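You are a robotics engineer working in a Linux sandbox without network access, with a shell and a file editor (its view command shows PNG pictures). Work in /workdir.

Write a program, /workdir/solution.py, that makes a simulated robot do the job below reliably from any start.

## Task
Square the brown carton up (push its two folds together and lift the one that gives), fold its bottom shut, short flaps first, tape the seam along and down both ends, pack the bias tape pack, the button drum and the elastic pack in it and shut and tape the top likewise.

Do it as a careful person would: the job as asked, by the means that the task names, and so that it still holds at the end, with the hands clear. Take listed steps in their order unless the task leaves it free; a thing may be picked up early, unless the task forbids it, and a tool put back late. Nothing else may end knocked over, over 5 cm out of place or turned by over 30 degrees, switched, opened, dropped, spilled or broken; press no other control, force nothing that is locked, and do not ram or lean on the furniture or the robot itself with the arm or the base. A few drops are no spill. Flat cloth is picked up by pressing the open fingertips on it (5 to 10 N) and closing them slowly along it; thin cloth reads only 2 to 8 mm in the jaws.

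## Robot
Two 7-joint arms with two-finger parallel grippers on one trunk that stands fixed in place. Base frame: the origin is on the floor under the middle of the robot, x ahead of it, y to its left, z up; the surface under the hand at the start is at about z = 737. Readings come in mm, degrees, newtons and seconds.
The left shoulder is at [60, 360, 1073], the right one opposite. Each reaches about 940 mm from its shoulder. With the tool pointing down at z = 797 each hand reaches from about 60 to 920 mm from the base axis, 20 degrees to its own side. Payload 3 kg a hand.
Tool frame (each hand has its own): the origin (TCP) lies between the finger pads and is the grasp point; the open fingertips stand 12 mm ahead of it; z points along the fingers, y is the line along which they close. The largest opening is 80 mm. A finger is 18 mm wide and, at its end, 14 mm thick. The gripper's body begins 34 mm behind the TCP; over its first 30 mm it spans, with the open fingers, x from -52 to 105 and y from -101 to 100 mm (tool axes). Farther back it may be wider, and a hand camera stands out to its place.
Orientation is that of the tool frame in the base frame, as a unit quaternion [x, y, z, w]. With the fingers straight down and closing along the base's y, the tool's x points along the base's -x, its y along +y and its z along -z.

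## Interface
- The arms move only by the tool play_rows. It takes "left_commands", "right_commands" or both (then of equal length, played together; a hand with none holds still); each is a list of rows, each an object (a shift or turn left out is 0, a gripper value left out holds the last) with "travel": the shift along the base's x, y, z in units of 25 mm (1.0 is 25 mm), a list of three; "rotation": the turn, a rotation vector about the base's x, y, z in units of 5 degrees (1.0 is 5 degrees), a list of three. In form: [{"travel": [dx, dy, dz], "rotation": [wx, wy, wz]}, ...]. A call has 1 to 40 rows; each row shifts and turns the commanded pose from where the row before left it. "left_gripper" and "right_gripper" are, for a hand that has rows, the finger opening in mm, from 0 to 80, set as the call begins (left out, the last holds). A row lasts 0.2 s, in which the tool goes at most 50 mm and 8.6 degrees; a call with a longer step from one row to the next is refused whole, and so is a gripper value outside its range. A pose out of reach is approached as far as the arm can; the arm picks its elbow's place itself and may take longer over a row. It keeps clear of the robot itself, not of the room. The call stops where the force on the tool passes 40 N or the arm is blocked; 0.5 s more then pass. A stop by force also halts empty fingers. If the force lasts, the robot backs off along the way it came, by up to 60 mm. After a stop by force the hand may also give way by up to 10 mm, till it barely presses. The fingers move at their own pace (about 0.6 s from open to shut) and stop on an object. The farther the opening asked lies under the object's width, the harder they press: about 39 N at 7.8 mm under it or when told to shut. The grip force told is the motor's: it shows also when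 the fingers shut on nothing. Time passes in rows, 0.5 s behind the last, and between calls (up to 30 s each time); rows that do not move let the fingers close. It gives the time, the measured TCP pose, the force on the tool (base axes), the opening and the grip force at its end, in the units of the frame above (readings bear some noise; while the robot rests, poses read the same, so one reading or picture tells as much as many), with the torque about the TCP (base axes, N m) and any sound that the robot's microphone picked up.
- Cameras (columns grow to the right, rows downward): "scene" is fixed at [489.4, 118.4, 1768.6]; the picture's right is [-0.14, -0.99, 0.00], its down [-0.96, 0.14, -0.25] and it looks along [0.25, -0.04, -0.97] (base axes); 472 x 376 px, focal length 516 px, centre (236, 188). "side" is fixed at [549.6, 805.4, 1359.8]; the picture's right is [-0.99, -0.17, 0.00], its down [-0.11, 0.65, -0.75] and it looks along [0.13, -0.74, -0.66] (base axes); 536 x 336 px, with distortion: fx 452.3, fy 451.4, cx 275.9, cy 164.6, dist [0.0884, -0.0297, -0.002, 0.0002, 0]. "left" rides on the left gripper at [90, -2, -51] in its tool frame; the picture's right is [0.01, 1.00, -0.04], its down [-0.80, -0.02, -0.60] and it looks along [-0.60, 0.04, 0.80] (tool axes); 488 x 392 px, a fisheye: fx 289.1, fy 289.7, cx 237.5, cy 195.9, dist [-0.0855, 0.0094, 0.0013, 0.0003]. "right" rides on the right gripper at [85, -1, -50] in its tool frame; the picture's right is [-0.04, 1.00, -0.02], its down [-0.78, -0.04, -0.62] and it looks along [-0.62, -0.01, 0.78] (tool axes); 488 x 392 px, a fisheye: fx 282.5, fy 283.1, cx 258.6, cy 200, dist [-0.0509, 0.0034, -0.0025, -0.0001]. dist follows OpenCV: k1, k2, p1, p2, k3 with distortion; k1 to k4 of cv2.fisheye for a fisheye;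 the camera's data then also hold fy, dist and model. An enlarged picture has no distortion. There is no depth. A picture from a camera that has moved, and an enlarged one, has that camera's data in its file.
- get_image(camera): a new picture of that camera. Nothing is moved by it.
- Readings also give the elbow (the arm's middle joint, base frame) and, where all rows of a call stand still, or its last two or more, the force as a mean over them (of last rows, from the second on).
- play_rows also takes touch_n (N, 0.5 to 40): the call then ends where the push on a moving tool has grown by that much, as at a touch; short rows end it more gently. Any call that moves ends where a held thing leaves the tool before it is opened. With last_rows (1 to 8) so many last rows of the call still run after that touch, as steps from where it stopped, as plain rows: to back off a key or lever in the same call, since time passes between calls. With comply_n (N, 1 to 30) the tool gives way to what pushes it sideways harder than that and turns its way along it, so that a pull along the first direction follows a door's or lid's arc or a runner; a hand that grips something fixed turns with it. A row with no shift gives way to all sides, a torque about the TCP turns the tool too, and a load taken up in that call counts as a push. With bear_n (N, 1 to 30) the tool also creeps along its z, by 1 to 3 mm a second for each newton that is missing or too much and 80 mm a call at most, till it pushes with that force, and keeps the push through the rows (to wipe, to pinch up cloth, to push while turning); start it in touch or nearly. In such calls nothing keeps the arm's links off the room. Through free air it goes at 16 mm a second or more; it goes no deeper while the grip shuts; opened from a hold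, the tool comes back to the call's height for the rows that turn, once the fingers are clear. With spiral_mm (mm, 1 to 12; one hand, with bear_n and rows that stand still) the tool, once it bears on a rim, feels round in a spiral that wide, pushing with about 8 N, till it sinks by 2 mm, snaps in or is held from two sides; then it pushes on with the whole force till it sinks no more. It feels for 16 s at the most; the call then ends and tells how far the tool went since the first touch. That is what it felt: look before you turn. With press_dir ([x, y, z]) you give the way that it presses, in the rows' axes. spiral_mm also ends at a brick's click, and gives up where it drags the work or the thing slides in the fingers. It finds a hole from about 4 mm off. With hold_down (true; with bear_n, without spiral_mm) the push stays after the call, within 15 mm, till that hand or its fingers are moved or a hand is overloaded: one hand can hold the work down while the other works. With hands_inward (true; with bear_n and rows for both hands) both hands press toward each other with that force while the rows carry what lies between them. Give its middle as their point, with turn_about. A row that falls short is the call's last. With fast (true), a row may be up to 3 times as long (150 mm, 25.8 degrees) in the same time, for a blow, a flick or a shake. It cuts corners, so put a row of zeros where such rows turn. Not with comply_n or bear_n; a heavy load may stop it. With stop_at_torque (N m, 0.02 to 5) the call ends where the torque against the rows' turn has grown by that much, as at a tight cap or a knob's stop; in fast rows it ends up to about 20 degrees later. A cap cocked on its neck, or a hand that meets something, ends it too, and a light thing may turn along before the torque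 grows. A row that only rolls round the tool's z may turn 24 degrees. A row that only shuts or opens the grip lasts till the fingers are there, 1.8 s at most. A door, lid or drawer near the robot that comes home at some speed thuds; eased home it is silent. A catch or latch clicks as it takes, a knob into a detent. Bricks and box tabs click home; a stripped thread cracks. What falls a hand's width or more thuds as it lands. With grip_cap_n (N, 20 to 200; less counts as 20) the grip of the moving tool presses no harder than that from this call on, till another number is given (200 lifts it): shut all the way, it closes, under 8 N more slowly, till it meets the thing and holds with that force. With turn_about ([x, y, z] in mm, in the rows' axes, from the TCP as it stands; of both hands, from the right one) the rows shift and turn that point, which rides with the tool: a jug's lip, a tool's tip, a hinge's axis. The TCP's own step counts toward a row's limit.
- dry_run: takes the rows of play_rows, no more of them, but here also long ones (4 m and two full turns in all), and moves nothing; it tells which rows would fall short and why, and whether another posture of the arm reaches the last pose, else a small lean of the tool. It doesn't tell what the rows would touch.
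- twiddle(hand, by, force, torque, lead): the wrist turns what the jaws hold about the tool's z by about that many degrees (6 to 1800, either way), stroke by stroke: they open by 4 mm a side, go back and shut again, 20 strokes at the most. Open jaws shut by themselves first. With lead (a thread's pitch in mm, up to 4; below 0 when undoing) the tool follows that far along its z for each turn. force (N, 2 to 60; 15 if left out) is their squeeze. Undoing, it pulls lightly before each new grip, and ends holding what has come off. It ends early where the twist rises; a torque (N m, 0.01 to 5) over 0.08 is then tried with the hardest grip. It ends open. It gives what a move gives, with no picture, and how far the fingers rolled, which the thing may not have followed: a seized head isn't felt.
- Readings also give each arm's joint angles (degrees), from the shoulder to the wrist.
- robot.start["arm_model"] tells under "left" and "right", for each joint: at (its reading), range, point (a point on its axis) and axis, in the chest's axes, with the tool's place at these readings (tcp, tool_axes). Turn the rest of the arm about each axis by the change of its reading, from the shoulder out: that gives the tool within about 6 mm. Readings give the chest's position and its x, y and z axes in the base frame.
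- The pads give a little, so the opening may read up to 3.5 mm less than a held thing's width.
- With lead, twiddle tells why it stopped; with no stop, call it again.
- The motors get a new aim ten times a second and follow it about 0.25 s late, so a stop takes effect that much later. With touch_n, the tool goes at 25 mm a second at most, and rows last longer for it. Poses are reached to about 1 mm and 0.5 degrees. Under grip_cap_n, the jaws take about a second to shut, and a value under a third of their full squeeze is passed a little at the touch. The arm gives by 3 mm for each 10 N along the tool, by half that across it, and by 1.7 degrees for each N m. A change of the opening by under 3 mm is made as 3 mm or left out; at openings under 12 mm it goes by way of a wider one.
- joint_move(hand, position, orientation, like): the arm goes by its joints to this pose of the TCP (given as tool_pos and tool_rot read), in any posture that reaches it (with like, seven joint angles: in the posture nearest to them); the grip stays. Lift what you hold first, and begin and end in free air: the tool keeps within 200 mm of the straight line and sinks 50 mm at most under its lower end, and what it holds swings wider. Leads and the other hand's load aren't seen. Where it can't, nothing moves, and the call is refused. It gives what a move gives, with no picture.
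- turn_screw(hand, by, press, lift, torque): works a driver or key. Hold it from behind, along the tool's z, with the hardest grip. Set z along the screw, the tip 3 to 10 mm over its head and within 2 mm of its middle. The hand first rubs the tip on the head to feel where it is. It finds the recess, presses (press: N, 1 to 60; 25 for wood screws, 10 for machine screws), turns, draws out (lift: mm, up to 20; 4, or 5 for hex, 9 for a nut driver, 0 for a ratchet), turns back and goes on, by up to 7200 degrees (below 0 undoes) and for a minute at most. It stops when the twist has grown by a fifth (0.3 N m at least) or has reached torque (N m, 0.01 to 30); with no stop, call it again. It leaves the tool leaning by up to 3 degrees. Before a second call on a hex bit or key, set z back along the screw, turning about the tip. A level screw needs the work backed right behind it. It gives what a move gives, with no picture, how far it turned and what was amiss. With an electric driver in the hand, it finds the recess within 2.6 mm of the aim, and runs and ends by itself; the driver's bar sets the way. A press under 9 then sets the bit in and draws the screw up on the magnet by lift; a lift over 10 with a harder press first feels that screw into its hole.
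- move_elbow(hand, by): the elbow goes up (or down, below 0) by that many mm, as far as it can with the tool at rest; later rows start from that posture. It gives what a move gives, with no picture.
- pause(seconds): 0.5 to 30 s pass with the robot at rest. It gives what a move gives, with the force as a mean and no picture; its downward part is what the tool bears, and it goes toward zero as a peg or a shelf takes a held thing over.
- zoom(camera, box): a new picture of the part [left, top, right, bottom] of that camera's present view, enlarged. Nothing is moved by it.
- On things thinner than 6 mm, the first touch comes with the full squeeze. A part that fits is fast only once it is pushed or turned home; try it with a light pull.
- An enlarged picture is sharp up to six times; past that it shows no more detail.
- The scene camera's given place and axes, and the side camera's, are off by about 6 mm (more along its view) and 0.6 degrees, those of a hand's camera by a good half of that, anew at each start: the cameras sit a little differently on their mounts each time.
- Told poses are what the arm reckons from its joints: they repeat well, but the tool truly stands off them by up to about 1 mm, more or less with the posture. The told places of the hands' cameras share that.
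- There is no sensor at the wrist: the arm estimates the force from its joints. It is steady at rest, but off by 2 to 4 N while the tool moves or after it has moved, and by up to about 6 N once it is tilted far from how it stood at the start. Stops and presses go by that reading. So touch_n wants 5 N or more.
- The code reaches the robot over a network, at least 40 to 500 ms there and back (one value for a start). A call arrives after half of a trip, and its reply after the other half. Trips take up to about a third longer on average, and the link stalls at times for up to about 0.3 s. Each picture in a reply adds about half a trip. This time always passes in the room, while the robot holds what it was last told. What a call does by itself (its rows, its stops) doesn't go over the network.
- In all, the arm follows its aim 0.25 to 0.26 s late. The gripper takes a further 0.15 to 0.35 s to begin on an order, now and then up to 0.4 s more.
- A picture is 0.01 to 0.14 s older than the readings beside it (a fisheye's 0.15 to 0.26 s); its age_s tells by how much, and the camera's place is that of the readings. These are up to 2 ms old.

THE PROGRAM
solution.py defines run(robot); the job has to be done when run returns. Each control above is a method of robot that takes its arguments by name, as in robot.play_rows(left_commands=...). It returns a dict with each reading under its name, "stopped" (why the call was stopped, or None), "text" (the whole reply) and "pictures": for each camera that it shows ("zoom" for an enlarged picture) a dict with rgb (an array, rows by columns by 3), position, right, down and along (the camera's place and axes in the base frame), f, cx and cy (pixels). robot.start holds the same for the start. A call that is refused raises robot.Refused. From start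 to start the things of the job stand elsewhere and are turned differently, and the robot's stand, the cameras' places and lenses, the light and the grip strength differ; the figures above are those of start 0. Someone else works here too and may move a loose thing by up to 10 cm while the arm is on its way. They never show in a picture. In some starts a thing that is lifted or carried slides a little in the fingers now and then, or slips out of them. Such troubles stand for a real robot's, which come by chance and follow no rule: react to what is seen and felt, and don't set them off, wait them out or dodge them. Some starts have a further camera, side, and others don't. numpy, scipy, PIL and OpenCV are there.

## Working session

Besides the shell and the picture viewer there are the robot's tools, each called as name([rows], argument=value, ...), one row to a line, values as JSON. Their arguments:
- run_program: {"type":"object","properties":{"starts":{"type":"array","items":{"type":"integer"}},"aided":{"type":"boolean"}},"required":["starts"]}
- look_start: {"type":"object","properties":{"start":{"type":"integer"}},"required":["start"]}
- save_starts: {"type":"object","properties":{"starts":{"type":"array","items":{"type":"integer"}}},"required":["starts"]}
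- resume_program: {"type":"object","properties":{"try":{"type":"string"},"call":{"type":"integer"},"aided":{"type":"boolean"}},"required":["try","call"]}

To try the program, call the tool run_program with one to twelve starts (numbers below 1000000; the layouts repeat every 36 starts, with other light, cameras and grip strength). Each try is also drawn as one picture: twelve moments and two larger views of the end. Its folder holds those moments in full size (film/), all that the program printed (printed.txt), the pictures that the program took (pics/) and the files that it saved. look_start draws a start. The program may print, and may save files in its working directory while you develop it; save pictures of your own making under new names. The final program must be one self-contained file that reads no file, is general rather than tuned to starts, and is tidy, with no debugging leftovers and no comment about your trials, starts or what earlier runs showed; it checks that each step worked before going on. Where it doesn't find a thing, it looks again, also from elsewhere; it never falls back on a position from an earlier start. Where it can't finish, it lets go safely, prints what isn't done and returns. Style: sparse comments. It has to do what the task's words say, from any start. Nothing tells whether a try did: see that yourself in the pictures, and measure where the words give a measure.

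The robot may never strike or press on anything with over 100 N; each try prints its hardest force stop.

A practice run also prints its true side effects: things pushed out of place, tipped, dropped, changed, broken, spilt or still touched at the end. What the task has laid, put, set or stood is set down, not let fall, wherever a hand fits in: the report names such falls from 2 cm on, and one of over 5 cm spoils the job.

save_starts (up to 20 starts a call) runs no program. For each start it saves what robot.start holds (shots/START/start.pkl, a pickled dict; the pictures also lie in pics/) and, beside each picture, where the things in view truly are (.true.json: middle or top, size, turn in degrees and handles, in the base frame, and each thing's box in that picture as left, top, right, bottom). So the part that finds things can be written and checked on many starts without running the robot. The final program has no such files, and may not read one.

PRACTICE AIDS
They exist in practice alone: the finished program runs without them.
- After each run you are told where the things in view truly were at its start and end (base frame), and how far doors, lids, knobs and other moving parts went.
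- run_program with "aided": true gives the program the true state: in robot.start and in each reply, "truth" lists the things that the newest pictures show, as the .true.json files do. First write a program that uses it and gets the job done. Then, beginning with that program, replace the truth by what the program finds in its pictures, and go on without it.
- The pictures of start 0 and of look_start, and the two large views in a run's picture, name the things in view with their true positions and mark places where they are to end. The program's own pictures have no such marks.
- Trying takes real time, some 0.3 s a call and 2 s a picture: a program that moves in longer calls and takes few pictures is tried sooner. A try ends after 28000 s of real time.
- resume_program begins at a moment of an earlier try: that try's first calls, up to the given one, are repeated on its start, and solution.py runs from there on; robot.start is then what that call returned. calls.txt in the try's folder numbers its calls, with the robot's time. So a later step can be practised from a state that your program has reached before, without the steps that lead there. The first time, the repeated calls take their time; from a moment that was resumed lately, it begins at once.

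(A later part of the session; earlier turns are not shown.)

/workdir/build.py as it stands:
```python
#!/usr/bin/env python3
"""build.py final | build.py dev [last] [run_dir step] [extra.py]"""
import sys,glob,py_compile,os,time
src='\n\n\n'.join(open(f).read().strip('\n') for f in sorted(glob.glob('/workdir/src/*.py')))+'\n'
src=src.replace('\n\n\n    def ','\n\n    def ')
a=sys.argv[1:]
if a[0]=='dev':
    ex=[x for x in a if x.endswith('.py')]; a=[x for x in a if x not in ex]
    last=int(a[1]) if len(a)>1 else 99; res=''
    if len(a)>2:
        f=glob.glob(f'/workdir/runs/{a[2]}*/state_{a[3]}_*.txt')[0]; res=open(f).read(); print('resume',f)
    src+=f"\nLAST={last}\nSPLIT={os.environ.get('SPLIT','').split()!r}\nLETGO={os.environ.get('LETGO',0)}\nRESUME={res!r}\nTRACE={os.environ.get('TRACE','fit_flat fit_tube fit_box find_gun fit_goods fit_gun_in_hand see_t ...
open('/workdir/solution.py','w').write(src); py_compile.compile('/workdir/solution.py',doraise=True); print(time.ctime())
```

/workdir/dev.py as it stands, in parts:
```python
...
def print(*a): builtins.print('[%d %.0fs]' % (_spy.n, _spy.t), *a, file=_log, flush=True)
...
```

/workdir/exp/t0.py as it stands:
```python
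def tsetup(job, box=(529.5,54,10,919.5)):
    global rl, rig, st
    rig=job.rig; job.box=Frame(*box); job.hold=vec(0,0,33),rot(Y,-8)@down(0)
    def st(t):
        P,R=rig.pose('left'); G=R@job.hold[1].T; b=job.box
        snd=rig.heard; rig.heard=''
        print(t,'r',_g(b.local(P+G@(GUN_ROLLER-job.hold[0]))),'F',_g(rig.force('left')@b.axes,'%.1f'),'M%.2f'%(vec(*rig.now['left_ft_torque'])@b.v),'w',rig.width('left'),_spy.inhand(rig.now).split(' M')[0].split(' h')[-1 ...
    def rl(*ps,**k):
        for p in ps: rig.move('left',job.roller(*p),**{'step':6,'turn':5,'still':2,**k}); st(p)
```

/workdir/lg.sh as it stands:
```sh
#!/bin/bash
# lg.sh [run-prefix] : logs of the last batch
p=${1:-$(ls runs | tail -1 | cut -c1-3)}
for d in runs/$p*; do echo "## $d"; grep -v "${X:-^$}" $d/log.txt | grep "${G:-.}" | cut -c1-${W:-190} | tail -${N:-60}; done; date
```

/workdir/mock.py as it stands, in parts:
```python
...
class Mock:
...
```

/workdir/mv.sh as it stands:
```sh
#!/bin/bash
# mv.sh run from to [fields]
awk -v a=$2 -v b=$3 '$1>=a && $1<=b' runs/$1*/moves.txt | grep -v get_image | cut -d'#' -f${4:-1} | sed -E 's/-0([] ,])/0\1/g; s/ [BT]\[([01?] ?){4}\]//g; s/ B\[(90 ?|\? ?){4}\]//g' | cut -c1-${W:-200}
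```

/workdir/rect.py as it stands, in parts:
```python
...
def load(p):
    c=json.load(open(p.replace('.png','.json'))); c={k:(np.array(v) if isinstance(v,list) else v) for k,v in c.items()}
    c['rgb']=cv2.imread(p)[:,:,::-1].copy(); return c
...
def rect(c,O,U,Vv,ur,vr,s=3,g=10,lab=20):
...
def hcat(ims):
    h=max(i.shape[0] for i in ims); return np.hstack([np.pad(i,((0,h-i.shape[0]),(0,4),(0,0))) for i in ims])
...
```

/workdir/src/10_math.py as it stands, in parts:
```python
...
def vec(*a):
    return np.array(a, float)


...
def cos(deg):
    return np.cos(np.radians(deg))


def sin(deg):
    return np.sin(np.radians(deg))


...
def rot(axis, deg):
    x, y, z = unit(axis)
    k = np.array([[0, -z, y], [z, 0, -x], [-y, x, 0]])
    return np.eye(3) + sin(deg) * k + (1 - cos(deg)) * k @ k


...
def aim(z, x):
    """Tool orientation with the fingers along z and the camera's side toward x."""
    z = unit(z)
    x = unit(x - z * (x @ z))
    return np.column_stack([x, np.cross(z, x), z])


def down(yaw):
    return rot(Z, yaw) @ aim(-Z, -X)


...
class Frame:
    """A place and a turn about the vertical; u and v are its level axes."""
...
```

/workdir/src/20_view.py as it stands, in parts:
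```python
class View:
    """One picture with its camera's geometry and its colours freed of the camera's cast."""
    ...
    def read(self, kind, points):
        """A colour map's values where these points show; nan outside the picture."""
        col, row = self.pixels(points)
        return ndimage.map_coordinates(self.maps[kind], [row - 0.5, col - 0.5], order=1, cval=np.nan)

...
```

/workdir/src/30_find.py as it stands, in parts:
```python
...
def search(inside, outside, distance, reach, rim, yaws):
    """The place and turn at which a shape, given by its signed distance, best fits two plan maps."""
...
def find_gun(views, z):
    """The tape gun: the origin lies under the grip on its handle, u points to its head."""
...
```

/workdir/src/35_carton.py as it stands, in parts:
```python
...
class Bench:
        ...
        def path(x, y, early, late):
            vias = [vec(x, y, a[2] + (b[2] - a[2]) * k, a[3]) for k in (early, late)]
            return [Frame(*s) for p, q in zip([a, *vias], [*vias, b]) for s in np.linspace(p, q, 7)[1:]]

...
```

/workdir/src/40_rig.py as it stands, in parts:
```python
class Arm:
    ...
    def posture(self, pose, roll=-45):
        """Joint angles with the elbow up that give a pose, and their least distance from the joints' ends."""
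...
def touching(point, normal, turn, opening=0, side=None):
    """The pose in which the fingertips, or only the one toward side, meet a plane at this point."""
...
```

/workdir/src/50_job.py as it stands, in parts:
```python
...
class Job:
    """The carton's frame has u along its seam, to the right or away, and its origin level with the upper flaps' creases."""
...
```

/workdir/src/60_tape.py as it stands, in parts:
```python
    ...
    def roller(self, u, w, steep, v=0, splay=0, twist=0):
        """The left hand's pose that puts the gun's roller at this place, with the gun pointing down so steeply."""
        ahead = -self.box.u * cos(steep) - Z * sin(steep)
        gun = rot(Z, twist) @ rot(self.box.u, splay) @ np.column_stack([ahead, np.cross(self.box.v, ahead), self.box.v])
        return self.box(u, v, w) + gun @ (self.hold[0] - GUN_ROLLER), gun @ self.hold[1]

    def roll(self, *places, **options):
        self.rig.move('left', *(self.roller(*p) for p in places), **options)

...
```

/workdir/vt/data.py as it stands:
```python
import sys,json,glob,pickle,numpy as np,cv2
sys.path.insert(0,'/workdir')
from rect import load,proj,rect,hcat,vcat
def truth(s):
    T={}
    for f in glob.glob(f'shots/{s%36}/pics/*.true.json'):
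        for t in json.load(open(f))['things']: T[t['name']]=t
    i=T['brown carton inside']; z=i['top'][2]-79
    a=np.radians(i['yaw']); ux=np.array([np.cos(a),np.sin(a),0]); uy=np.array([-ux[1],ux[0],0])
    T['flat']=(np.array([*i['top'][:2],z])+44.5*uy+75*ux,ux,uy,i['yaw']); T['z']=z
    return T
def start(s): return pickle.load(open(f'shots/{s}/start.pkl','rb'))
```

```bash
cd /workdir && ./lg.sh; ls runs/058*/pics
```

```text
## runs/058_start37
[100 260s] DIVERGED left [476.9 109.5 976.7] [ 436.3   42.3 1106.4]
[100 260s] DIVERGED right [577.1  63.7 932. ] [567.8   6.1 940.4]
[101 265s] top r 105,1,19 F -2.4,0.0,5.1 M-0.11 w 22.1 61,0,-13 piv16 pry10 ripriprip   531,54,873 y10
[102 266s] (112, 26, 85) r 112,0,26 F -1.8,0.0,-5.8 M-0.08 w 22.1 62,1,-14 piv16 pry10    531,54,873 y10
[103 268s] (130, 28, 60) r 129,-0,28 F -0.9,-0.3,-6.2 M0.14 w 22.1 62,1,-13 piv16 pry10    531,54,873 y10
[104 270s] (140, 22, 40) r 139,0,23 F -1.9,0.3,-4.1 M-0.00 w 22.1 61,-0,-14 piv16 pry10    531,54,873 y10
[105 272s] (148, -10, 37) r 147,1,-9 F -1.9,-0.3,-4.9 M-0.04 w 22.1 62,1,-13 piv16 pry10    531,54,873 y10
[106 274s] (148, -42, 35) r 147,0,-42 F 0.0,0.2,-4.3 M-0.01 w 22.1 62,-1,-13 piv16 pry11    531,54,873 y10
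[106 274s] [7.7, 52.3, -5.3, 68.4, 86.6, 86.6, 116.0]
[107 275s] ('tap', 120) r 135,0,-42 F 0.3,-0.2,-4.3 M-0.08 w 22.1 62,1,-14 piv16 pry10    532,54,873 y10
[108 277s] ('tap', 112) r 135,1,-42 F -1.1,-0.4,-6.2 M0.04 w 22.9 61,4,-13 piv15 pry7    532,54,873 y10
[109 279s] ('tap', 104) r 135,1,-42 F -0.8,1.8,-5.9 M0.11 w 23.4 60,5,-12 piv15 pry6    532,54,873 y10
[110 281s] ('tap', 96) r 134,0,-42 F -0.9,1.0,-5.9 M0.01 w 23.1 59,4,-12 piv14 pry7    532,54,873 y10
[111 283s] ('tap', 96, -52) r 134,1,-51 F -0.0,-0.2,-6.1 M0.04 w 22.9 57,4,-11 piv14 pry7    532,54,873 y10
[112 285s] ('tap', 96, -62) r 134,1,-62 F -0.9,0.4,-5.2 M0.07 w 23.1 56,4,-11 piv14 pry7    532,55,873 y10
[113 288s] ('tap', 96, -72) r 135,0,-72 F -1.2,-0.4,-4.1 M-0.18 w 23.4 56,4,-11 piv14 pry7  SNAP  532,54,873 y11
[114 291s] cut r 227,1,-59 F -1.4,-0.1,-5.9 M0.10 w 22.1 55,-0,-10 piv14 pry10    532,54,873 y11
[120 300s] END real 78 s
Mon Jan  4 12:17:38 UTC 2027
188_right.json
188_right.png
```

View /workdir/runs/058_start37/pics/188_right.png

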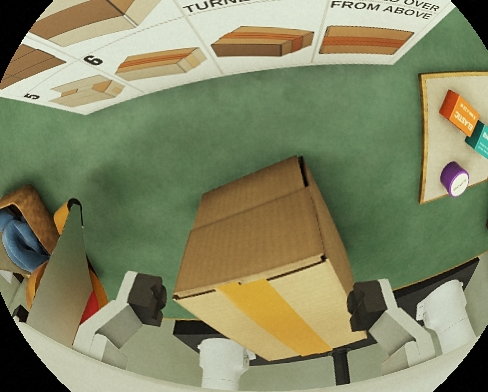

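```bash
cd /workdir && ls runs/058*/film; for r in 052_start39 052_start49 052_start48; do grep -n "roll" runs/$r/moves.txt | cut -d'#' -f1,4 | sed -E 's/ R [^#]*(t9[0-9]|t8[0-9])//; s/^[0-9]+://' | sed -n '5,26p' | cut -c1-120; echo; done
```

```text
00_258s.png
01_258s.png
02_272s.png
03_272s.png
04_272s.png
05_272s.png
06_288s.png
07_288s.png
08_288s.png
09_288s.png
10_300s.png
11_300s.png
```

```bash
cd /workdir && for r in 052_start39 052_start49; do awk '$1>=112' runs/$r/moves.txt | grep -v get_image | cut -d'#' -f1,4 | sed -E 's/ R [^#]*(t9[0-9]|t8[0-9])//' | sed -n '1,26p' | cut -c1-130; echo; done; grep -n "roll(" runs/052_start39/solution.py | cut -c1-170; ls runs/053*/pics | head -30
```

```text
112 fetch_gun L 848,514,775 F0,-1,2 w30  # c-28,21,12 h60,4,-16 piv18 pry11 M-6,-8,-6
113 fetch_gun L 848,514,775 F-0,0,1 w22  # c-28,17,12 h60,0,-16 piv18 pry10 M-7,-35,-5
114 fetch_gun L 848,514,925 F0,0,-5 w22  # c-29,17,12 h60,-1,-16 piv18 pry11 M15,3,-9
115 extra L 463,360,1034 F0,2,-4 w22  # c-28,17,12 h61,0,-17 piv18 pry10 M15,27,3
116 extra L 468,331,1032 F-3,-1,-4 w22  # c-29,18,12 h61,-0,-17 piv18 pry11 M49,-25,35
117 extra L 488,216,1031 F-3,-2,-2 w22  # c-28,17,12 h61,-0,-16 piv18 pry11 M77,-92,31
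118 extra L 411,91,1045 F-5,-4,-4 w22  # c-28,17,12 h61,-0,-17 piv18 pry10 M102,-22,42
119 extra L 417,92,1045 F-5,-3,-4 w22  # c-28,18,12 h61,-1,-16 piv18 pry11 M86,-12,41
120 extra L 417,92,1045 F-5,-3,-4 w22  # c-28,18,12 h61,-1,-16 piv18 pry11 M85,-12,41
121 extra L 428,94,1045 F-3,-2,-3 w22  # c-28,17,12 h61,-1,-16 piv17 pry11 M73,-26,40
122 extra L 428,94,1076 F-4,-3,-4 w22  # c-28,17,12 h61,0,-16 piv18 pry10 M61,-42,55
123 extra L 418,92,1076 F-3,-1,-4 w22  # c-28,17,12 h61,-0,-16 piv17 pry10 M70,-57,45
124 extra L 418,92,1045 F-5,-2,-4 w22  # c-28,18,13 h61,-0,-16 piv18 pry11 M94,-28,24
125 extra L 429,94,1045 F-5,-3,-4 w22 heard: rip # c-28,17,13 h61,-1,-16 piv18 pry11 M69,-26,33
126 extra L 429,94,1076 F-4,-1,-4 w22  # c-29,17,12 h61,0,-16 piv17 pry10 M46,-23,55
127 extra L 418,93,1076 F-4,-2,-3 w22  # c-28,17,12 h61,-0,-16 piv18 pry10 M87,-69,46
128 extra L 417,92,1045 F-5,-1,-3 w22  # c-28,17,12 h61,0,-17 piv18 pry10 M101,-28,37
129 extra L 430,95,1045 F-7,-2,-4 w22  # c-28,17,12 h61,-0,-16 piv17 pry11 M67,-24,20
130 extra L 430,94,1076 F-6,-2,-4 w22  # c-28,17,12 h61,-1,-16 piv17 pry11 M59,-57,22
131 extra L 417,92,1076 F-3,-3,-3 w22  # c-28,17,13 h61,0,-16 piv18 pry10 M52,-70,39
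132 extra L 418,93,1045 F-5,-3,-4 w22  # c-28,17,12 h61,-0,-16 piv18 pry10 M110,-28,50
133 extra L 432,94,1044 F-7,-4,-3 w22  # c-28,17,12 h62,-0,-16 piv17 pry11 M73,-43,-0
134 extra L 432,95,1076 F-7,-2,-4 w22  # c-28,18,12 h61,-1,-16 piv18 pry11 M64,-45,6
135 extra L 418,93,1076 F-3,-2,-4 w22  # c-28,17,12 h61,0,-16 piv18 pry10 M53,-34,35
136 extra L 417,92,1045 F-4,-2,-2 w22  # c-28,17,12 h61,-1,-16 piv18 pry11 M94,-56,35
137 extra L 433,95,1044 F-8,-3,-3 w22  # c-28,17,12 h61,-1,-16 piv18 pry11 M56,-32,-22

112 fetch_gun L 794,402,778 F-0,1,-0 w30  # c-28,21,14 h60,3,-15 piv18 pry11 M8,-13,-18
113 fetch_gun L 794,401,779 F-1,1,-0 w22  # c-28,17,14 h60,-0,-15 piv18 pry11 M-13,-18,-20
114 fetch_gun L 794,402,929 F1,0,-4 w22  # c-28,17,15 h60,-0,-14 piv18 pry11 M0,9,-9
115 extra L 462,361,1038 F1,-0,-6 w22  # c-29,17,14 h60,-1,-15 piv18 pry11 M-3,18,-8
116 extra L 467,332,1035 F-0,1,-4 w22  # c-29,18,15 h61,0,-15 piv18 pry11 M17,-31,-14
117 extra L 489,217,1034 F-0,4,-2 w22  # c-29,17,15 h60,0,-14 piv18 pry10 M4,-67,-20
118 extra L 412,93,1048 F-0,1,-4 w22  # c-28,17,15 h60,-0,-14 piv18 pry11 M27,-28,-3
119 extra L 419,95,1048 F-0,1,-4 w22  # c-28,17,15 h61,-0,-13 piv17 pry11 M25,-16,-2
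120 extra L 419,95,1048 F-0,1,-4 w22  # c-28,17,14 h61,0,-13 piv17 pry10 M24,-15,-1
121 extra L 428,96,1047 F-0,2,-4 w22  # c-28,18,14 h61,0,-13 piv17 pry10 M8,-19,-23
122 extra L 428,96,1079 F-2,1,-4 w22  # c-29,18,14 h61,-0,-13 piv17 pry11 M6,-49,-28
123 extra L 419,94,1079 F-0,1,-4 w22  # c-28,18,14 h61,-0,-13 piv17 pry11 M31,-30,-8
124 extra L 418,95,1048 F0,-0,-4 w22  # c-28,17,15 h60,0,-13 piv17 pry10 M34,-25,1
125 extra L 430,96,1048 F-2,0,-5 w22  # c-29,17,14 h61,0,-13 piv17 pry10 M4,-14,-41
126 extra L 430,96,1079 F-2,1,-4 w22  # c-28,17,15 h61,-1,-14 piv18 pry11 M7,-33,-49
127 extra L 418,94,1079 F1,2,-4 w22  # c-28,17,14 h60,0,-14 piv17 pry10 M21,-43,-14
128 extra L 419,94,1048 F-0,3,-4 w22  # c-28,17,14 h60,1,-14 piv17 pry10 M33,-15,-10
129 extra L 431,96,1047 F-2,1,-5 w22 heard: rip # c-28,17,14 h61,0,-14 piv17 pry10 M1,-20,-63
130 extra L 431,96,1078 F-3,2,-4 w22  # c-29,17,15 h61,0,-13 piv17 pry10 M-6,-40,-57
131 extra L 419,94,1079 F2,2,-4 w22  # c-29,17,14 h61,-0,-14 piv17 pry10 M11,-50,-14
132 extra L 418,94,1047 F1,2,-3 w22  # c-28,17,14 h61,-0,-13 piv17 pry11 M22,-42,-10
133 extra L 432,97,1047 F-4,2,-4 w22  # c-28,17,15 h61,-1,-13 piv17 pry11 M2,-9,-74
134 extra L 432,96,1078 F-3,1,-5 w22 heard: rip # c-28,18,14 h60,0,-14 piv17 pry11 M-4,-29,-59

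163:        return corners[hull[:, 0]], corners[np.roll(hull[:, 0], -1)]
973:        def roll(*places, **options):
977:        roll(level, step=25, turn=6)
979:        roll((-20, -55, 90, 225), step=25, turn=6)
980:        roll((-20, -55, 90, 108), step=10)
981:        roll((-20, -55, 90, 125), (-60, 45, 90, 125), step=20)
983:        roll((-160, 45, 85), (-150, -14, 85), (-142, -50, 85), step=20)
985:        roll((-120, -50, 85), step=5, still=2)
986:        roll((-120, 3, 85), (-119, 12, 85), (-114, 18, 90), (-100, 18, 95), (-95, 14, 100), (-50, 13, 100), step=6)
991:        roll((40, 13, 95), (80, 13, 90), (108, 14, 80), (108, 14, 60), (110, 15, 40), (120, 17, 40), step=8, turn=5)
992:        roll((131, 14, 38), (133, 0, 38), (130, -8, 38), (122, -10, 38), (122, -50, 38), step=6, still=2)
993:        roll((145, -58, 45), (185, -58, 65), (230, -58, 85), step=8, turn=5)
997:        roll((200, 50, 90), (-20, 50, 90, 225), level, step=30, turn=6)
131_left.json
131_left.png
137_left.json
137_left.png
193_left.json
193_left.png
197_right.json
197_right.png
```

```bash
cd /workdir && cat rect.py | head -30; ls pics | head -50; grep -l zoom runs/0[0-3]*/calls.txt | head -20; ls runs/*/pics/*zoom*.png | wc -l
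```

```text
import json,numpy as np,cv2
def load(p):
    c=json.load(open(p.replace('.png','.json'))); c={k:(np.array(v) if isinstance(v,list) else v) for k,v in c.items()}
    c['rgb']=cv2.imread(p)[:,:,::-1].copy(); return c
def proj(c,P):
    d=P-c['position']; x,y,z=d@c['right'],d@c['down'],d@c['along']
    if c.get('model')=='fisheye':
        r=np.hypot(x,y)+1e-9; t=np.arctan2(r,z); k=c['dist']; td=t*(1+k[0]*t**2+k[1]*t**4+k[2]*t**6+k[3]*t**8)
        return np.stack([c['cx']+c['f']*td*x/r,c['cy']+c['fy']*td*y/r],-1)
    return np.stack([c['cx']+c['f']*x/z,c['cy']+c['f']*y/z],-1)
def rect(c,O,U,Vv,ur,vr,s=3,g=10,lab=20):
    u=np.arange(ur[0],ur[1],1/s); v=np.arange(vr[1],vr[0],-1/s)
    uu,vv=np.meshgrid(u,v); P=np.array(O)+uu[...,None]*np.array(U)+vv[...,None]*np.array(Vv)
    m=proj(c,P).astype(np.float32); im=cv2.remap(c['rgb'],m[...,0],m[...,1],cv2.INTER_CUBIC)[:,:,::-1].copy()
    ov=im.copy()
    if g:
      for a in range(int(np.ceil(ur[0]/g))*g,int(ur[1]),g):
        x=int((a-ur[0])*s); cv2.line(ov,(x,0),(x,im.shape[0]),(255,255,0),1)
      for a in range(int(np.ceil(vr[0]/g))*g,int(vr[1]),g):
        y=int((vr[1]-a)*s); cv2.line(ov,(0,y),(im.shape[1],y),(255,255,0),1)
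      im=cv2.addWeighted(im,.7,ov,.3,0)
    for a in range(int(np.ceil(ur[0]/lab))*lab,int(ur[1]),lab): cv2.putText(im,str(a),(int((a-ur[0])*s)-8,12),0,.4,(0,0,255),1)
    for a in range(int(np.ceil(vr[0]/lab))*lab,int(vr[1]),lab): cv2.putText(im,str(a),(0,int((vr[1]-a)*s)+4),0,.4,(0,0,255),1)
    return im
def hcat(ims):
    h=max(i.shape[0] for i in ims); return np.hstack([np.pad(i,((0,h-i.shape[0]),(0,4),(0,0))) for i in ims])
def vcat(ims):
    h=max(i.shape[1] for i in ims); return np.vstack([np.pad(i,((0,4),(0,h-i.shape[1]),(0,0))) for i in ims])
runs/002_start0/calls.txt
runs/004_start0/calls.txt
runs/005_start0/calls.txt
runs/008_start0/calls.txt
runs/009_start0/calls.txt
runs/010_start0/calls.txt
runs/012_start0/calls.txt
runs/013_start0/calls.txt
runs/014_start0/calls.txt
runs/015_start0/calls.txt
runs/016_start0/calls.txt
runs/018_start0/calls.txt
runs/019_start0/calls.txt
runs/020_start0/calls.txt
runs/021_start0/calls.txt
runs/022_start0/calls.txt
runs/023_start0/calls.txt
runs/024_start0/calls.txt
runs/025_start0/calls.txt
runs/026_start0/calls.txt
59
```

```bash
cd /workdir && grep find_gun runs/053*/log.txt | cut -c1-120; python3 -c "
from rect import *
import re
c=load('runs/053_start37/pics/137_left.png')
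s=[l for l in open('runs/053_start37/log.txt') if 'find_gun' in l][0]
x,y,a,z=map(float,re.search(r'\((.*?)\)',s).group(1).split(','))
a=np.radians(a);U=[np.cos(a),np.sin(a),0];V=[-np.sin(a),np.cos(a),0]
cv2.imwrite('m.png',hcat([rect(c,[x,y,z+h],U,V,(90,250),(-70,90),s=4) for h in (3,54)]))
"
```

```text
Traceback (most recent call last):
  File "<string>", line 5, in <module>
    s=[l for l in open('runs/053_start37/log.txt') if 'find_gun' in l][0]
      ~~~~~~~~~~~~~~~~~~~~~~~~~~~~~~~~~~~~~~~~~~~~~~~~~~~~~~~~~~~~~~~~^^^
IndexError: list index out of range
```

View /workdir/m.png

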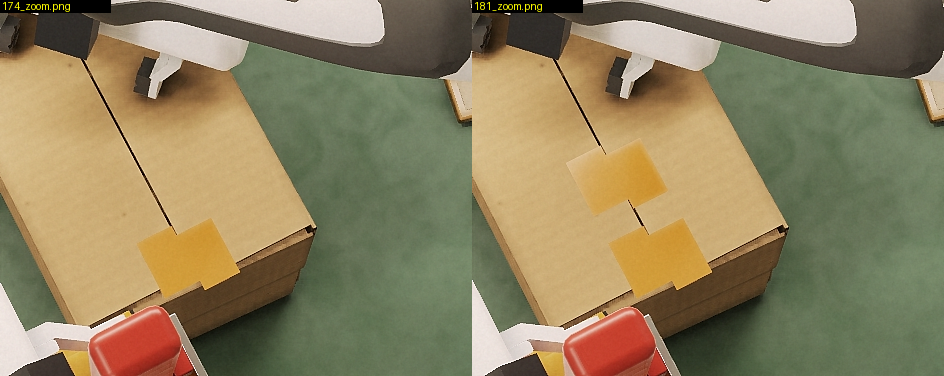

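```bash
cd /workdir && ./mv.sh 053 104 112; python3 -c "
from rect import *
import sys; sys.path.insert(0,'.')
src=''.join(open(f'src/{n}.py').read()+'\n' for n in ('10_math','20_view','30_find')); exec(src)
c=load('runs/053_start37/pics/137_left.png')
g=find_gun([View(c)],747); print(g.state)
x,y,a,z=g.state
a=np.radians(a);U=[np.cos(a),np.sin(a),0];V=[-np.sin(a),np.cos(a),0]
cv2.imwrite('m.png',hcat([rect(c,[x,y,z+h],U,V,(90,250),(-70,90),s=4) for h in (3,54)]))
"
```

```text
105 tape L 569,362,1097 F-1,0,0 w0 R 576,66,940 F-2,-3,16 w80 W87 T[0 0 -2 3] box 530,55,873 y10 t90  
106 fetch_gun L 569,361,1097 F0,0,0 w56 R 576,66,940 F-2,-3,16 w80 W87 T[0 0 -2 3] box 530,55,873 y10 t90  
107 fetch_gun L 547,370,910 F-1,0,2 w56 R 576,66,940 F-2,-3,16 w80 W87 T[? 0 -2 3] box 530,56,873 y10 t90  
110 fetch_gun L 544,369,825 F-1,2,1 w56 R 576,66,940 F-2,-3,17 w80 W87 T[? 0 -2 3] box 530,56,873 y10 t90  
111 fetch_gun L 544,368,780 F0,1,2 w56 R 576,66,940 F-2,-3,16 w80 W87 T[? 0 -2 3] box 530,56,873 y10 t90  
112 fetch_gun L 544,368,780 F0,1,2 w30 R 576,66,940 F-1,-3,16 w80 W87 T[? 0 -2 3] box 530,56,873 y10 t90  
[544.84396208 371.90751763  20.14192538 747.        ]
```

View /workdir/m.png

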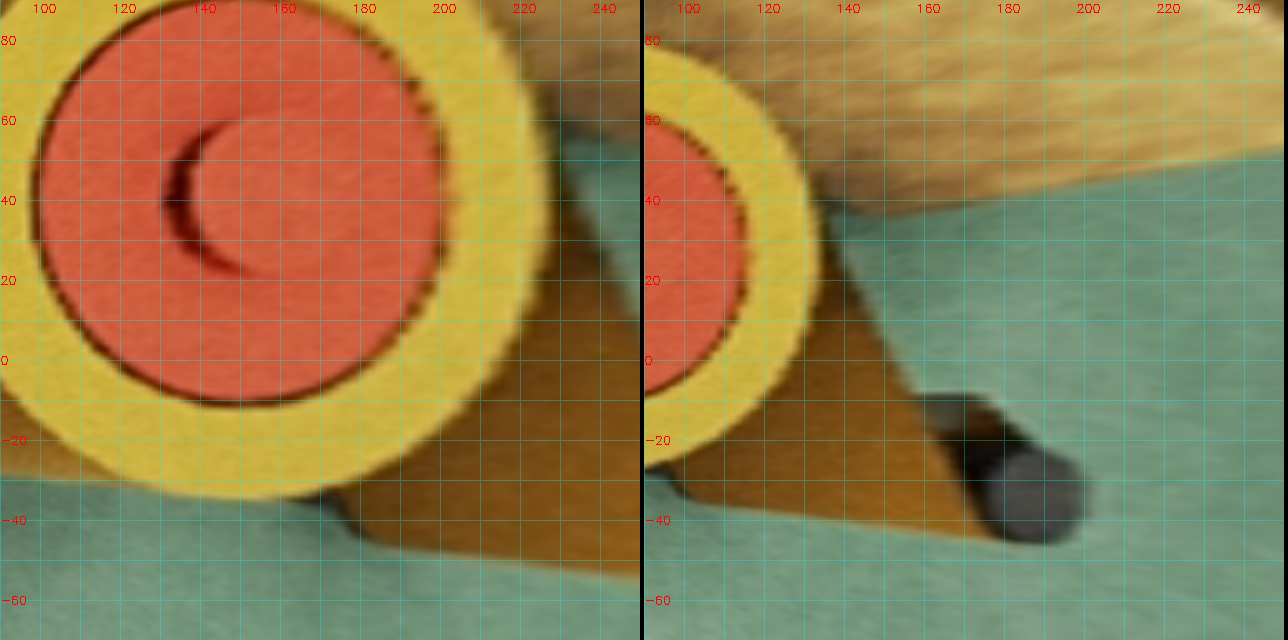

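```bash
cd /workdir && cat mock.py; ./mv.sh 052_start37 84 100 1,2 | cut -c1-30,60-220 | sed -E 's/ W[0-9]+ .*#/ #/'
```

```text
"""Kinematic dry run of the whole job with ideal vision. mock.py lay(x,y,yaw) fold(x,y) tape(x,y)"""
import sys,pickle,subprocess,types,glob,numpy as np
import kin
exec('\n\n'.join(open(f).read() for f in sorted(glob.glob('/workdir/src/*.py'))))
np.set_printoptions(precision=0,suppress=True,linewidth=200)
S=pickle.load(open('shots/0/start.pkl','rb'))
class Mock:
    class Refused(Exception): pass
    def __init__(s):
        s.start=S; s.q={h:np.array(S[h+'_joint angles']) for h in HANDS}; s.c={h:kin.fk(h,s.q[h])[:2] for h in HANDS}; s.w={h:80 for h in HANDS}; s.t=0; s.bad={}; s.n=0
    def reply(s,stop=None):
        r={'stopped':stop,'text':''}; s.t+=.8; s.n+=1
        for h in HANDS: r.update({h+'_tool_pos':s.c[h][0],h+'_tool_rot':Rotation.from_matrix(s.c[h][1]).as_quat(),h+'_wrist_force':Y*(15 if h=='left' else -15),h+'_grip_width':s.w[h],h+'_ft_torque':[0,0,0]})
        return r
    def where(s):
        f=sys._getframe(1); o=[]
        while f:
            if isinstance(f.f_locals.get('self'),Job): o.append('%s:%d'%(f.f_code.co_name,f.f_lineno))
            f=f.f_back
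        return o[0] if not o[0].startswith(('travel','insist','roll','veer','squeeze')) else o[1]
    def note(s,k,v,x):
        k=(s.where(),k)
        if k not in s.bad or v<s.bad[k][0]: s.bad[k]=(round(v),x)
    def play_rows(s,**k):
        hs=[h for h in HANDS if h+'_commands' in k]; n=len(k[hs[0]+'_commands']); assert n<=40
        for h in hs:
            if h+'_gripper' in k: s.w[h]=k[h+'_gripper'] or {'pin':3.3,'fet':22,'pic':44}.get(s.where()[:3],0)
        for i in range(n):
            s.t+=.2
            for h in hs:
                r=k[h+'_commands'][i]; d=np.array(r['travel'])*25; w=np.array(r.get('rotation',[0,0,0]))*5.; assert norm(d)<=50 and norm(w)<=8.6
                s.c[h]=(s.c[h][0]+d,Rotation.from_rotvec(np.radians(w)).as_matrix()@s.c[h][1])
                if i%2 and i<n-1: continue
                s.q[h],e=kin.ik(h,*s.c[h],s.q[h],6); lo,hi=np.array(kin.AM[h]['range']).T; lo[3]=22; m=np.minimum(s.q[h]-lo,hi-s.q[h])
                if e>3: s.note(h+' reach',-e,s.q[h])
                elif m.min()<12: s.note(h+' j%d'%(m.argmin()+1),m.min(),s.q[h])
            if i%3==0 or i==n-1:
                g=kin.gap(*(kin.spheres(h,s.q[h]) for h in HANDS))
                if g<3: s.note('gap',g,'')
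        if s.where().startswith('feel'): h=hs[0]; s.c[h]=(vec(*s.c[h][0][:2],740+12.4+(10.5 if s.w[h]==0 else 0)),s.c[h][1]); return s.reply('touch')
        return s.reply()
    def joint_move(s,hand,position,orientation,like):
        s.c[hand]=(np.array(position),Rotation.from_quat(orientation).as_matrix()); s.q[hand],e=kin.ik(hand,*s.c[hand],like); s.t+=3
        if e>3: s.note(hand+' jm',-e,like)
        return s.reply()
    def pause(s,seconds): return s.reply()
def trial(lay,fold,tape,gun=(700,480,10),board=(700,-200)):
    m=Mock(); j=Job(m); G=globals(); j.rig.look=lambda c:None
    j.lay_at=j.flat=Frame(*lay,740); j.fold_at=Frame(*fold,-90,740); j.tape_at=Frame(*tape,10,740); j.gun=Frame(*gun,740)
    j.bench=object.__new__(Bench); j.bench.gaps=np.full(PLAN.shape[:2],99.); j.bench.edge=250; j.bench.slope=0
    G.update(fit_flat=lambda v,g:g,fit_tube=lambda v,g:(g,77),fit_box=lambda v,g,*a:(g,0),find_gun=lambda *a:j.gun,spot_goods=lambda *a:1,
      fit_goods=lambda v,n,s:(Frame(board[0]+{'bi':0,'bu':-45,'el':45}[n[:2]],board[1]+{'bi':-45}.get(n[:2],45),40,751),1.05))
    if 'stubs' in G: stubs(j)
    j.overview()
    for name,step in j.steps()[1:]: step()
    print('##',lay,fold,tape,'t',round(m.t),'calls',m.n)
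    for k,v in m.bad.items(): print('  ',*k,*v)
if __name__=='__main__':
    for a in eval(sys.argv[1]) if len(sys.argv)>1 else [((485,60,-90),(470,110),(560,110))]: trial(*a)
84 fold_short_flaps L 495,164,F1,0,4 w80 # -8,11,9,145,95,81,-36 36,14,14,122,-5,44,55 
85 fold_short_flaps L 495,164,F2,-2,1 w80 # -8,11,8,145,95,81,-36 32,18,11,112,-5,51,47 
86 fold_short_flaps L 499,164,8 F3,-2,6 w80 # -8,11,9,144,95,81,-35 32,17,11,112,-5,51,47 
87 fold_short_flaps L 501,231, F3,-2,6 w80 # -13,11,4,143,86,86,-35 32,17,11,112,-5,51,47 
88 fold_short_flaps L 501,231, F4,-3,11 w80 # -13,11,4,143,86,86,-35 33,19,11,115,-5,47,48 
89 fold_short_flaps L 550,330,6 F0,-1,-1 w80 # -18,11,-3,125,68,98,40 32,12,12,107,-3,61,46 
90 take_near_flap L 549,330,10 F1,-1,1 w44 # -18,11,-3,125,68,98,40 32,-9,15,134,3,55,-44 
91 take_near_flap L 549,330,10F2,0,-1 w44 # -18,11,-3,125,68,98,40 32,-5,16,137,2,47,-42 
92 pinch L 549,330,1047 F-1,0,3 # -18,11,-3,125,68,98,40 32,-5,16,137,2,47,-42 
93 tow L 549,330,1047 F-1,-1,-3 # -18,11,-3,125,68,98,40 23,24,10,98,-4,58,-155 
94 fold_long_flaps L 453,243,1F1,-1,-1 w3 # 6,-26,0,153,44,52,-12 23,24,10,98,-4,58,-155 
95 fold_long_flaps L 481,87,101,-1,-2 w3 # 16,-10,12,144,55,36,-4 23,24,10,98,-4,58,-155 
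96 fold_long_flaps L 483,69,943,0,-2 w3 # 19,2,14,142,68,27,-17 23,24,10,98,-4,58,-155 
97 fold_long_flaps L 483,69,943,0,-2 w80 # 19,2,14,142,68,27,-17 23,24,10,99,-4,58,-155 
98 fold_long_flaps L 483,69,940,2,1 w80 # 19,2,14,142,68,27,-17 17,29,11,90,22,77,-126 
99 fold_long_flaps L 483,71,944,-7,15 w80 # 19,2,14,142,68,27,-17 22,36,13,87,21,70,-121 
100 fold_long_flaps L 476,108,3,-3,14 w80 # 16,-7,12,146,62,33,-14 22,36,13,87,22,70,-121 
```

```bash
cd /workdir && cat > k8.py <<'E'
from mock import *
j=Job(Mock()); j.hold=vec(12,0,33),rot(Y,-16)@down(0); A=j.rig.arms['left']
for T in ((530,40),(530,120),(530,200),(570,120)):
  for yaw in (10,25,35,45):
    o=''
    for rim in (173,99.5):
      j.box=Frame(*T,yaw,740+rim)
      qs=[A.posture(j.roller(*p),60)[0] for p in ((-150,-40,82),(-150,45,85),(-107,19,94),(0,19,94),(105,19,90),(140,20,30),(124,-40,15))]
      qs=np.array(qs); o+=' | j4max %3.0f j6min %3.0f j5 %3.0f..%3.0f j7 %3.0f %3.0f'%(qs[:,3].max(),qs[:,5].min(),qs[:,4].min(),qs[:,4].max(),qs[-2,6],qs[-1,6])
    print(T,yaw,o,'end',j.box(400,0,0)[:2])
E
python3 k8.py; cat vt/lay.py | head -30
```

```text
(530, 40) 10  | j4max 158 j6min  42 j5  83..114 j7 125 135 | j4max 158 j6min  47 j5  84..121 j7 120 133 end [924. 109.]
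(530, 40) 25  | j4max 151 j6min  22 j5  91..144 j7 116 122 | j4max 153 j6min  32 j5  93..150 j7 110 118 end [893. 209.]
(530, 40) 35  | j4max 146 j6min  16 j5  98..164 j7 110 116 | j4max 148 j6min  27 j5 100..164 j7 103 111 end [858. 269.]
(530, 40) 45  | j4max 140 j6min  15 j5 106..164 j7 105 109 | j4max 144 j6min  27 j5 109..164 j7  97 103 end [813. 323.]
(530, 120) 10  | j4max 165 j6min  53 j5  80..101 j7 123 134 | j4max 167 j6min  56 j5  80..107 j7 118 132 end [924. 189.]
(530, 120) 25  | j4max 162 j6min  27 j5  87..130 j7 116 123 | j4max 163 j6min  36 j5  88..137 j7 110 119 end [893. 289.]
(530, 120) 35  | j4max 156 j6min  18 j5  92..152 j7 111 117 | j4max 159 j6min  29 j5  94..158 j7 105 112 end [858. 349.]
(530, 120) 45  | j4max 151 j6min  15 j5  99..164 j7 106 111 | j4max 154 j6min  27 j5 101..164 j7  99 106 end [813. 403.]
(530, 200) 10  | j4max 168 j6min  68 j5  77.. 86 j7 124 135 | j4max 170 j6min  68 j5  77.. 91 j7 119 133 end [924. 269.]
(530, 200) 25  | j4max 170 j6min  39 j5  82..112 j7 117 125 | j4max 171 j6min  45 j5  83..120 j7 111 121 end [893. 369.]
(530, 200) 35  | j4max 166 j6min  22 j5  87..134 j7 112 119 | j4max 168 j6min  32 j5  88..141 j7 106 115 end [858. 429.]
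(530, 200) 45  | j4max 160 j6min  14 j5  93..159 j7 108 114 | j4max 163 j6min  27 j5  94..164 j7 102 109 end [813. 483.]
(570, 120) 10  | j4max 159 j6min  56 j5  81.. 99 j7 132 -211 | j4max 160 j6min  59 j5  76..105 j7 128 -216 end [964. 189.]
(570, 120) 25  | j4max 157 j6min  32 j5  86..125 j7 120 129 | j4max 157 j6min  40 j5  87..132 j7 115 125 end [933. 289.]
(570, 120) 35  | j4max 152 j6min  21 j5  92..146 j7 115 121 | j4max 153 j6min  31 j5  93..152 j7 109 117 end [898. 349.]
(570, 120) 45  | j4max 146 j6min  16 j5  99..164 j7 109 115 | j4max 149 j6min  27 j5 101..164 j7 103 110 end [853. 403.]
from data import *
names=set()
for s in range(36):
    T=truth(s); f=T['flat']; names|={k for k in T if 'brown' not in k}
    def p(n): 
        t=T.get(n); return '%4d %4d %4d'%(*t['centre'][:2],t.get('yaw',0)) if t else ' '*14
    lf=[k for k in T if 'leaf' in k]
    print('%2d z%d flat %4d %4d %4d'%(s,T['z'],*f[0][:2],f[3]),'| gun',p('red tape gun'),'| board',p('order board'),'| leaf',p(lf[0]) if lf else '')
print(names)
```

```bash
cd /workdir && sed -n '131,138p' runs/058_start37/calls.txt; cat > exp/t7.py <<'E'
def extra(job):
    tsetup(job,(530.8,54.5,10,920)); job.hold=vec(12,0,33),rot(Y,-16)@down(0); box=job.box
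    mv=lambda *ps,**k: job.roll(*ps,**k)
    rig.aims['right']=touching(box(30, -56, -3), Z, aim(box.v * sin(35) - Z * cos(35), -box.v))
    S=36
    mv((140,-14,S))
    for u in (124,120,116,112,108,104,100,96):
        rl((u,-14+(124-u)*.5,S),step=2,still=3)
E
./build.py dev 6 052_start37 6 exp/t0.py exp/t7.py
```

```text
131 264.7 s play_rows
132 266.1 s play_rows
133 268.4 s play_rows
134 270.4 s play_rows
135 272.0 s play_rows
136 273.6 s play_rows
137 275.4 s play_rows
138 277.2 s play_rows
resume /workdir/runs/052_start37/state_6_100.txt
Mon Jan  4 12:20:11 2027
```

resume_program(try="058_start37", call=135, aided=true)

```text
start 37: the program ran to its end; ended at 288 s after 9 calls; force stops 0; side effects: post carton front bottom is still touched; tape gun is still touched; picture: runs/059_start37/film.png
truly, at the start (base frame, mm): brown carton middle [611.0, 144.0, 749.0], turned -97.0 degrees; bias tape pack middle [610.0, -323.0, 774.0], turned -122.0 degrees; brown carton inside top [567.0, 149.0, 825.0], turned -97.0 degrees; button drum middle [553.0, -251.0, 775.0], turned 112.0 degrees; elastic pack middle [667.0, -256.0, 773.0], turned 54.0 degrees; red tape gun middle [578.0, 400.0, 776.0], turned 20.0 degrees; brown carton left wall middle [615.0, 178.0, 755.0], turned to 2.0 degrees (shut 90.0, open 0.0); brown carton left bottom flap middle [531.0, 188.0, 755.0], turned to 0.0 degrees (shut 90.0, open 0.0); brown carton left top flap middle [700.0, 169.0, 755.0], turned to 0.0 degrees (shut 90.0, open 0.0); brown carton front bottom flap middle [523.0, 154.0, 749.0], turned to 0.0 degrees (shut 90.0, open 0.0); brown carton front top flap middle [700.0, 133.0, 749.0], turned to 0.0 degrees (shut 90.0, open 0.0); order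 board middle [614.0, -286.0, 753.0], turned -92.0 degrees; brown carton back wall middle [594.0, -5.0, 758.0], turned to 178.0 degrees (shut 90.0, open 0.0); brown carton back bottom flap middle [506.0, 5.0, 758.0], turned to 0.0 degrees (shut 90.0, open 0.0); carton leaflet middle [874.0, 40.0, 880.0], turned -100.0 degrees; small yellow t-shirt middle [473.0, -529.0, 797.0], its own corners (two of the hem, then the upper outer ends) [[484.0, -608.0, 767.0], [470.0, -536.0, 767.0], [568.0, -473.0, 767.0], [401.0, -590.0, 767.0]], the middle of its top edge [490.0, -444.0, 771.0], 20% lying open
truly, at the end (base frame, mm): brown carton middle [541.0, -22.0, 873.0], turned 10.0 degrees; bias tape pack middle [610.0, -323.0, 774.0], turned -122.0 degrees; brown carton inside top [528.0, 54.0, 918.0], turned 10.0 degrees; elastic pack middle [667.0, -256.0, 773.0], turned 54.0 degrees; brown carton front bottom flap middle [535.0, 16.0, 924.0], turned to 90.3 degrees (shut 90.0, open 0.0); red tape gun middle [710.0, 89.0, 1034.0], turned -172.0 degrees; brown carton right bottom flap middle [604.0, 68.0, 920.0], turned to 90.0 degrees (shut 90.0, open 0.0); brown carton back bottom flap middle [528.0, 93.0, 924.0], turned to 90.3 degrees (shut 90.0, open 0.0); brown carton left bottom flap middle [459.0, 40.0, 920.0], turned to 90.0 degrees (shut 90.0, open 0.0); brown carton back wall middle [521.0, 130.0, 873.0], turned to 92.5 degrees (shut 90.0, open 0.0); brown carton front top flap middle [541.0, -22.0, 785.0], turned to -0.8 degrees (shut 90.0, open 0.0); brown carton left wall middle [421.0, 35.0, 873.0], turned to 87.5 degrees (shut 90.0, open 0.0); brown carton right top flap middle [641.0, 73.0, 789.0], turned to -0.0 degrees (shut 90.0, open 0.0); brown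 carton back top flap middle [521.0, 129.0, 785.0], turned to 1.9 degrees (shut 90.0, open 0.0); brown carton left top flap middle [421.0, 35.0, 789.0], turned to 0.0 degrees (shut 90.0, open 0.0); carton leaflet middle [874.0, 40.0, 880.0], turned -100.0 degrees
truly, parts that move: brown carton left wall turns from 90 (shut) to 0 (open) degrees: 2 at the start, 2 to 87.5 on the way, 87.5 at the end; brown carton left bottom flap turns from 90 (shut) to 0 (open) degrees: 0 at the start, 0 to 90 on the way, 90 at the end; brown carton left top flap turns from 90 (shut) to 0 (open) degrees: 0 at the start, 0 to 0 on the way, 0 at the end; brown carton front bottom flap turns from 90 (shut) to 0 (open) degrees: 0 at the start, 0 to 90.3 on the way, 90.3 at the end; brown carton front top flap turns from 90 (shut) to 0 (open) degrees: 0 at the start, -1 to 0 on the way, -0.8 at the end; brown carton back wall turns from 90 (shut) to 0 (open) degrees: 178 at the start, 92.5 to 178 on the way, 92.5 at the end; brown carton back bottom flap turns from 90 (shut) to 0 (open) degrees: 0 at the start, 0 to 90.3 on the way, 90.3 at the end; brown carton right bottom flap turns from 90 (shut) to 0 (open) degrees: 90 at the start, 90 to 90 on the way, 90 at the end
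```

```bash
cd /workdir && ./lg.sh
```

```text
## runs/059_start37
[100 272s] DIVERGED left [476.9 109.5 976.7] [ 790.9  105.1 1039.1]
[100 272s] DIVERGED right [577.1  63.7 932. ] [568.2   6.1 940.5]
[102 276s] (124, -14.0, 36) r 126,0,-15 F 4.3,0.5,-3.9 M-0.41 w 22.1 61,1,-13 piv16 pry10    531,54,873 y10
[103 277s] (120, -12.0, 36) r 122,1,-14 F 3.8,-0.8,-5.9 M-0.29 w 22.6 62,3,-13 piv16 pry8    531,54,873 y10
[104 279s] (116, -10.0, 36) r 118,1,-11 F 3.8,0.1,-6.0 M-0.35 w 23.1 61,4,-13 piv16 pry7    531,54,873 y10
[105 281s] (112, -8.0, 36) r 114,1,-9 F 3.4,-0.5,-6.3 M-0.22 w 23.9 61,7,-12 piv15 pry4    531,54,873 y10
[106 283s] (108, -6.0, 36) r 111,1,-8 F 2.3,-0.0,-4.8 M-0.36 w 24.2 60,8,-13 piv15 pry3    531,54,873 y10
[107 285s] (104, -4.0, 36) r 107,1,-5 F 2.6,-0.4,-5.3 M-0.61 w 24.7 60,9,-12 piv14 pry2    531,54,873 y10
[108 286s] (100, -2.0, 36) r 104,1,-3 F 2.6,-1.0,-5.3 M-0.63 w 25.5 59,11,-11 piv14 pry0    531,54,873 y10
[109 288s] (96, 0.0, 36) r 100,1,-1 F 3.6,-1.8,-5.5 M-0.44 w 26.0 59,13,-11 piv14 pry-1  SNAP  531,54,873 y10
[109 288s] END real 33 s
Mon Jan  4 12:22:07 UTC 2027
```

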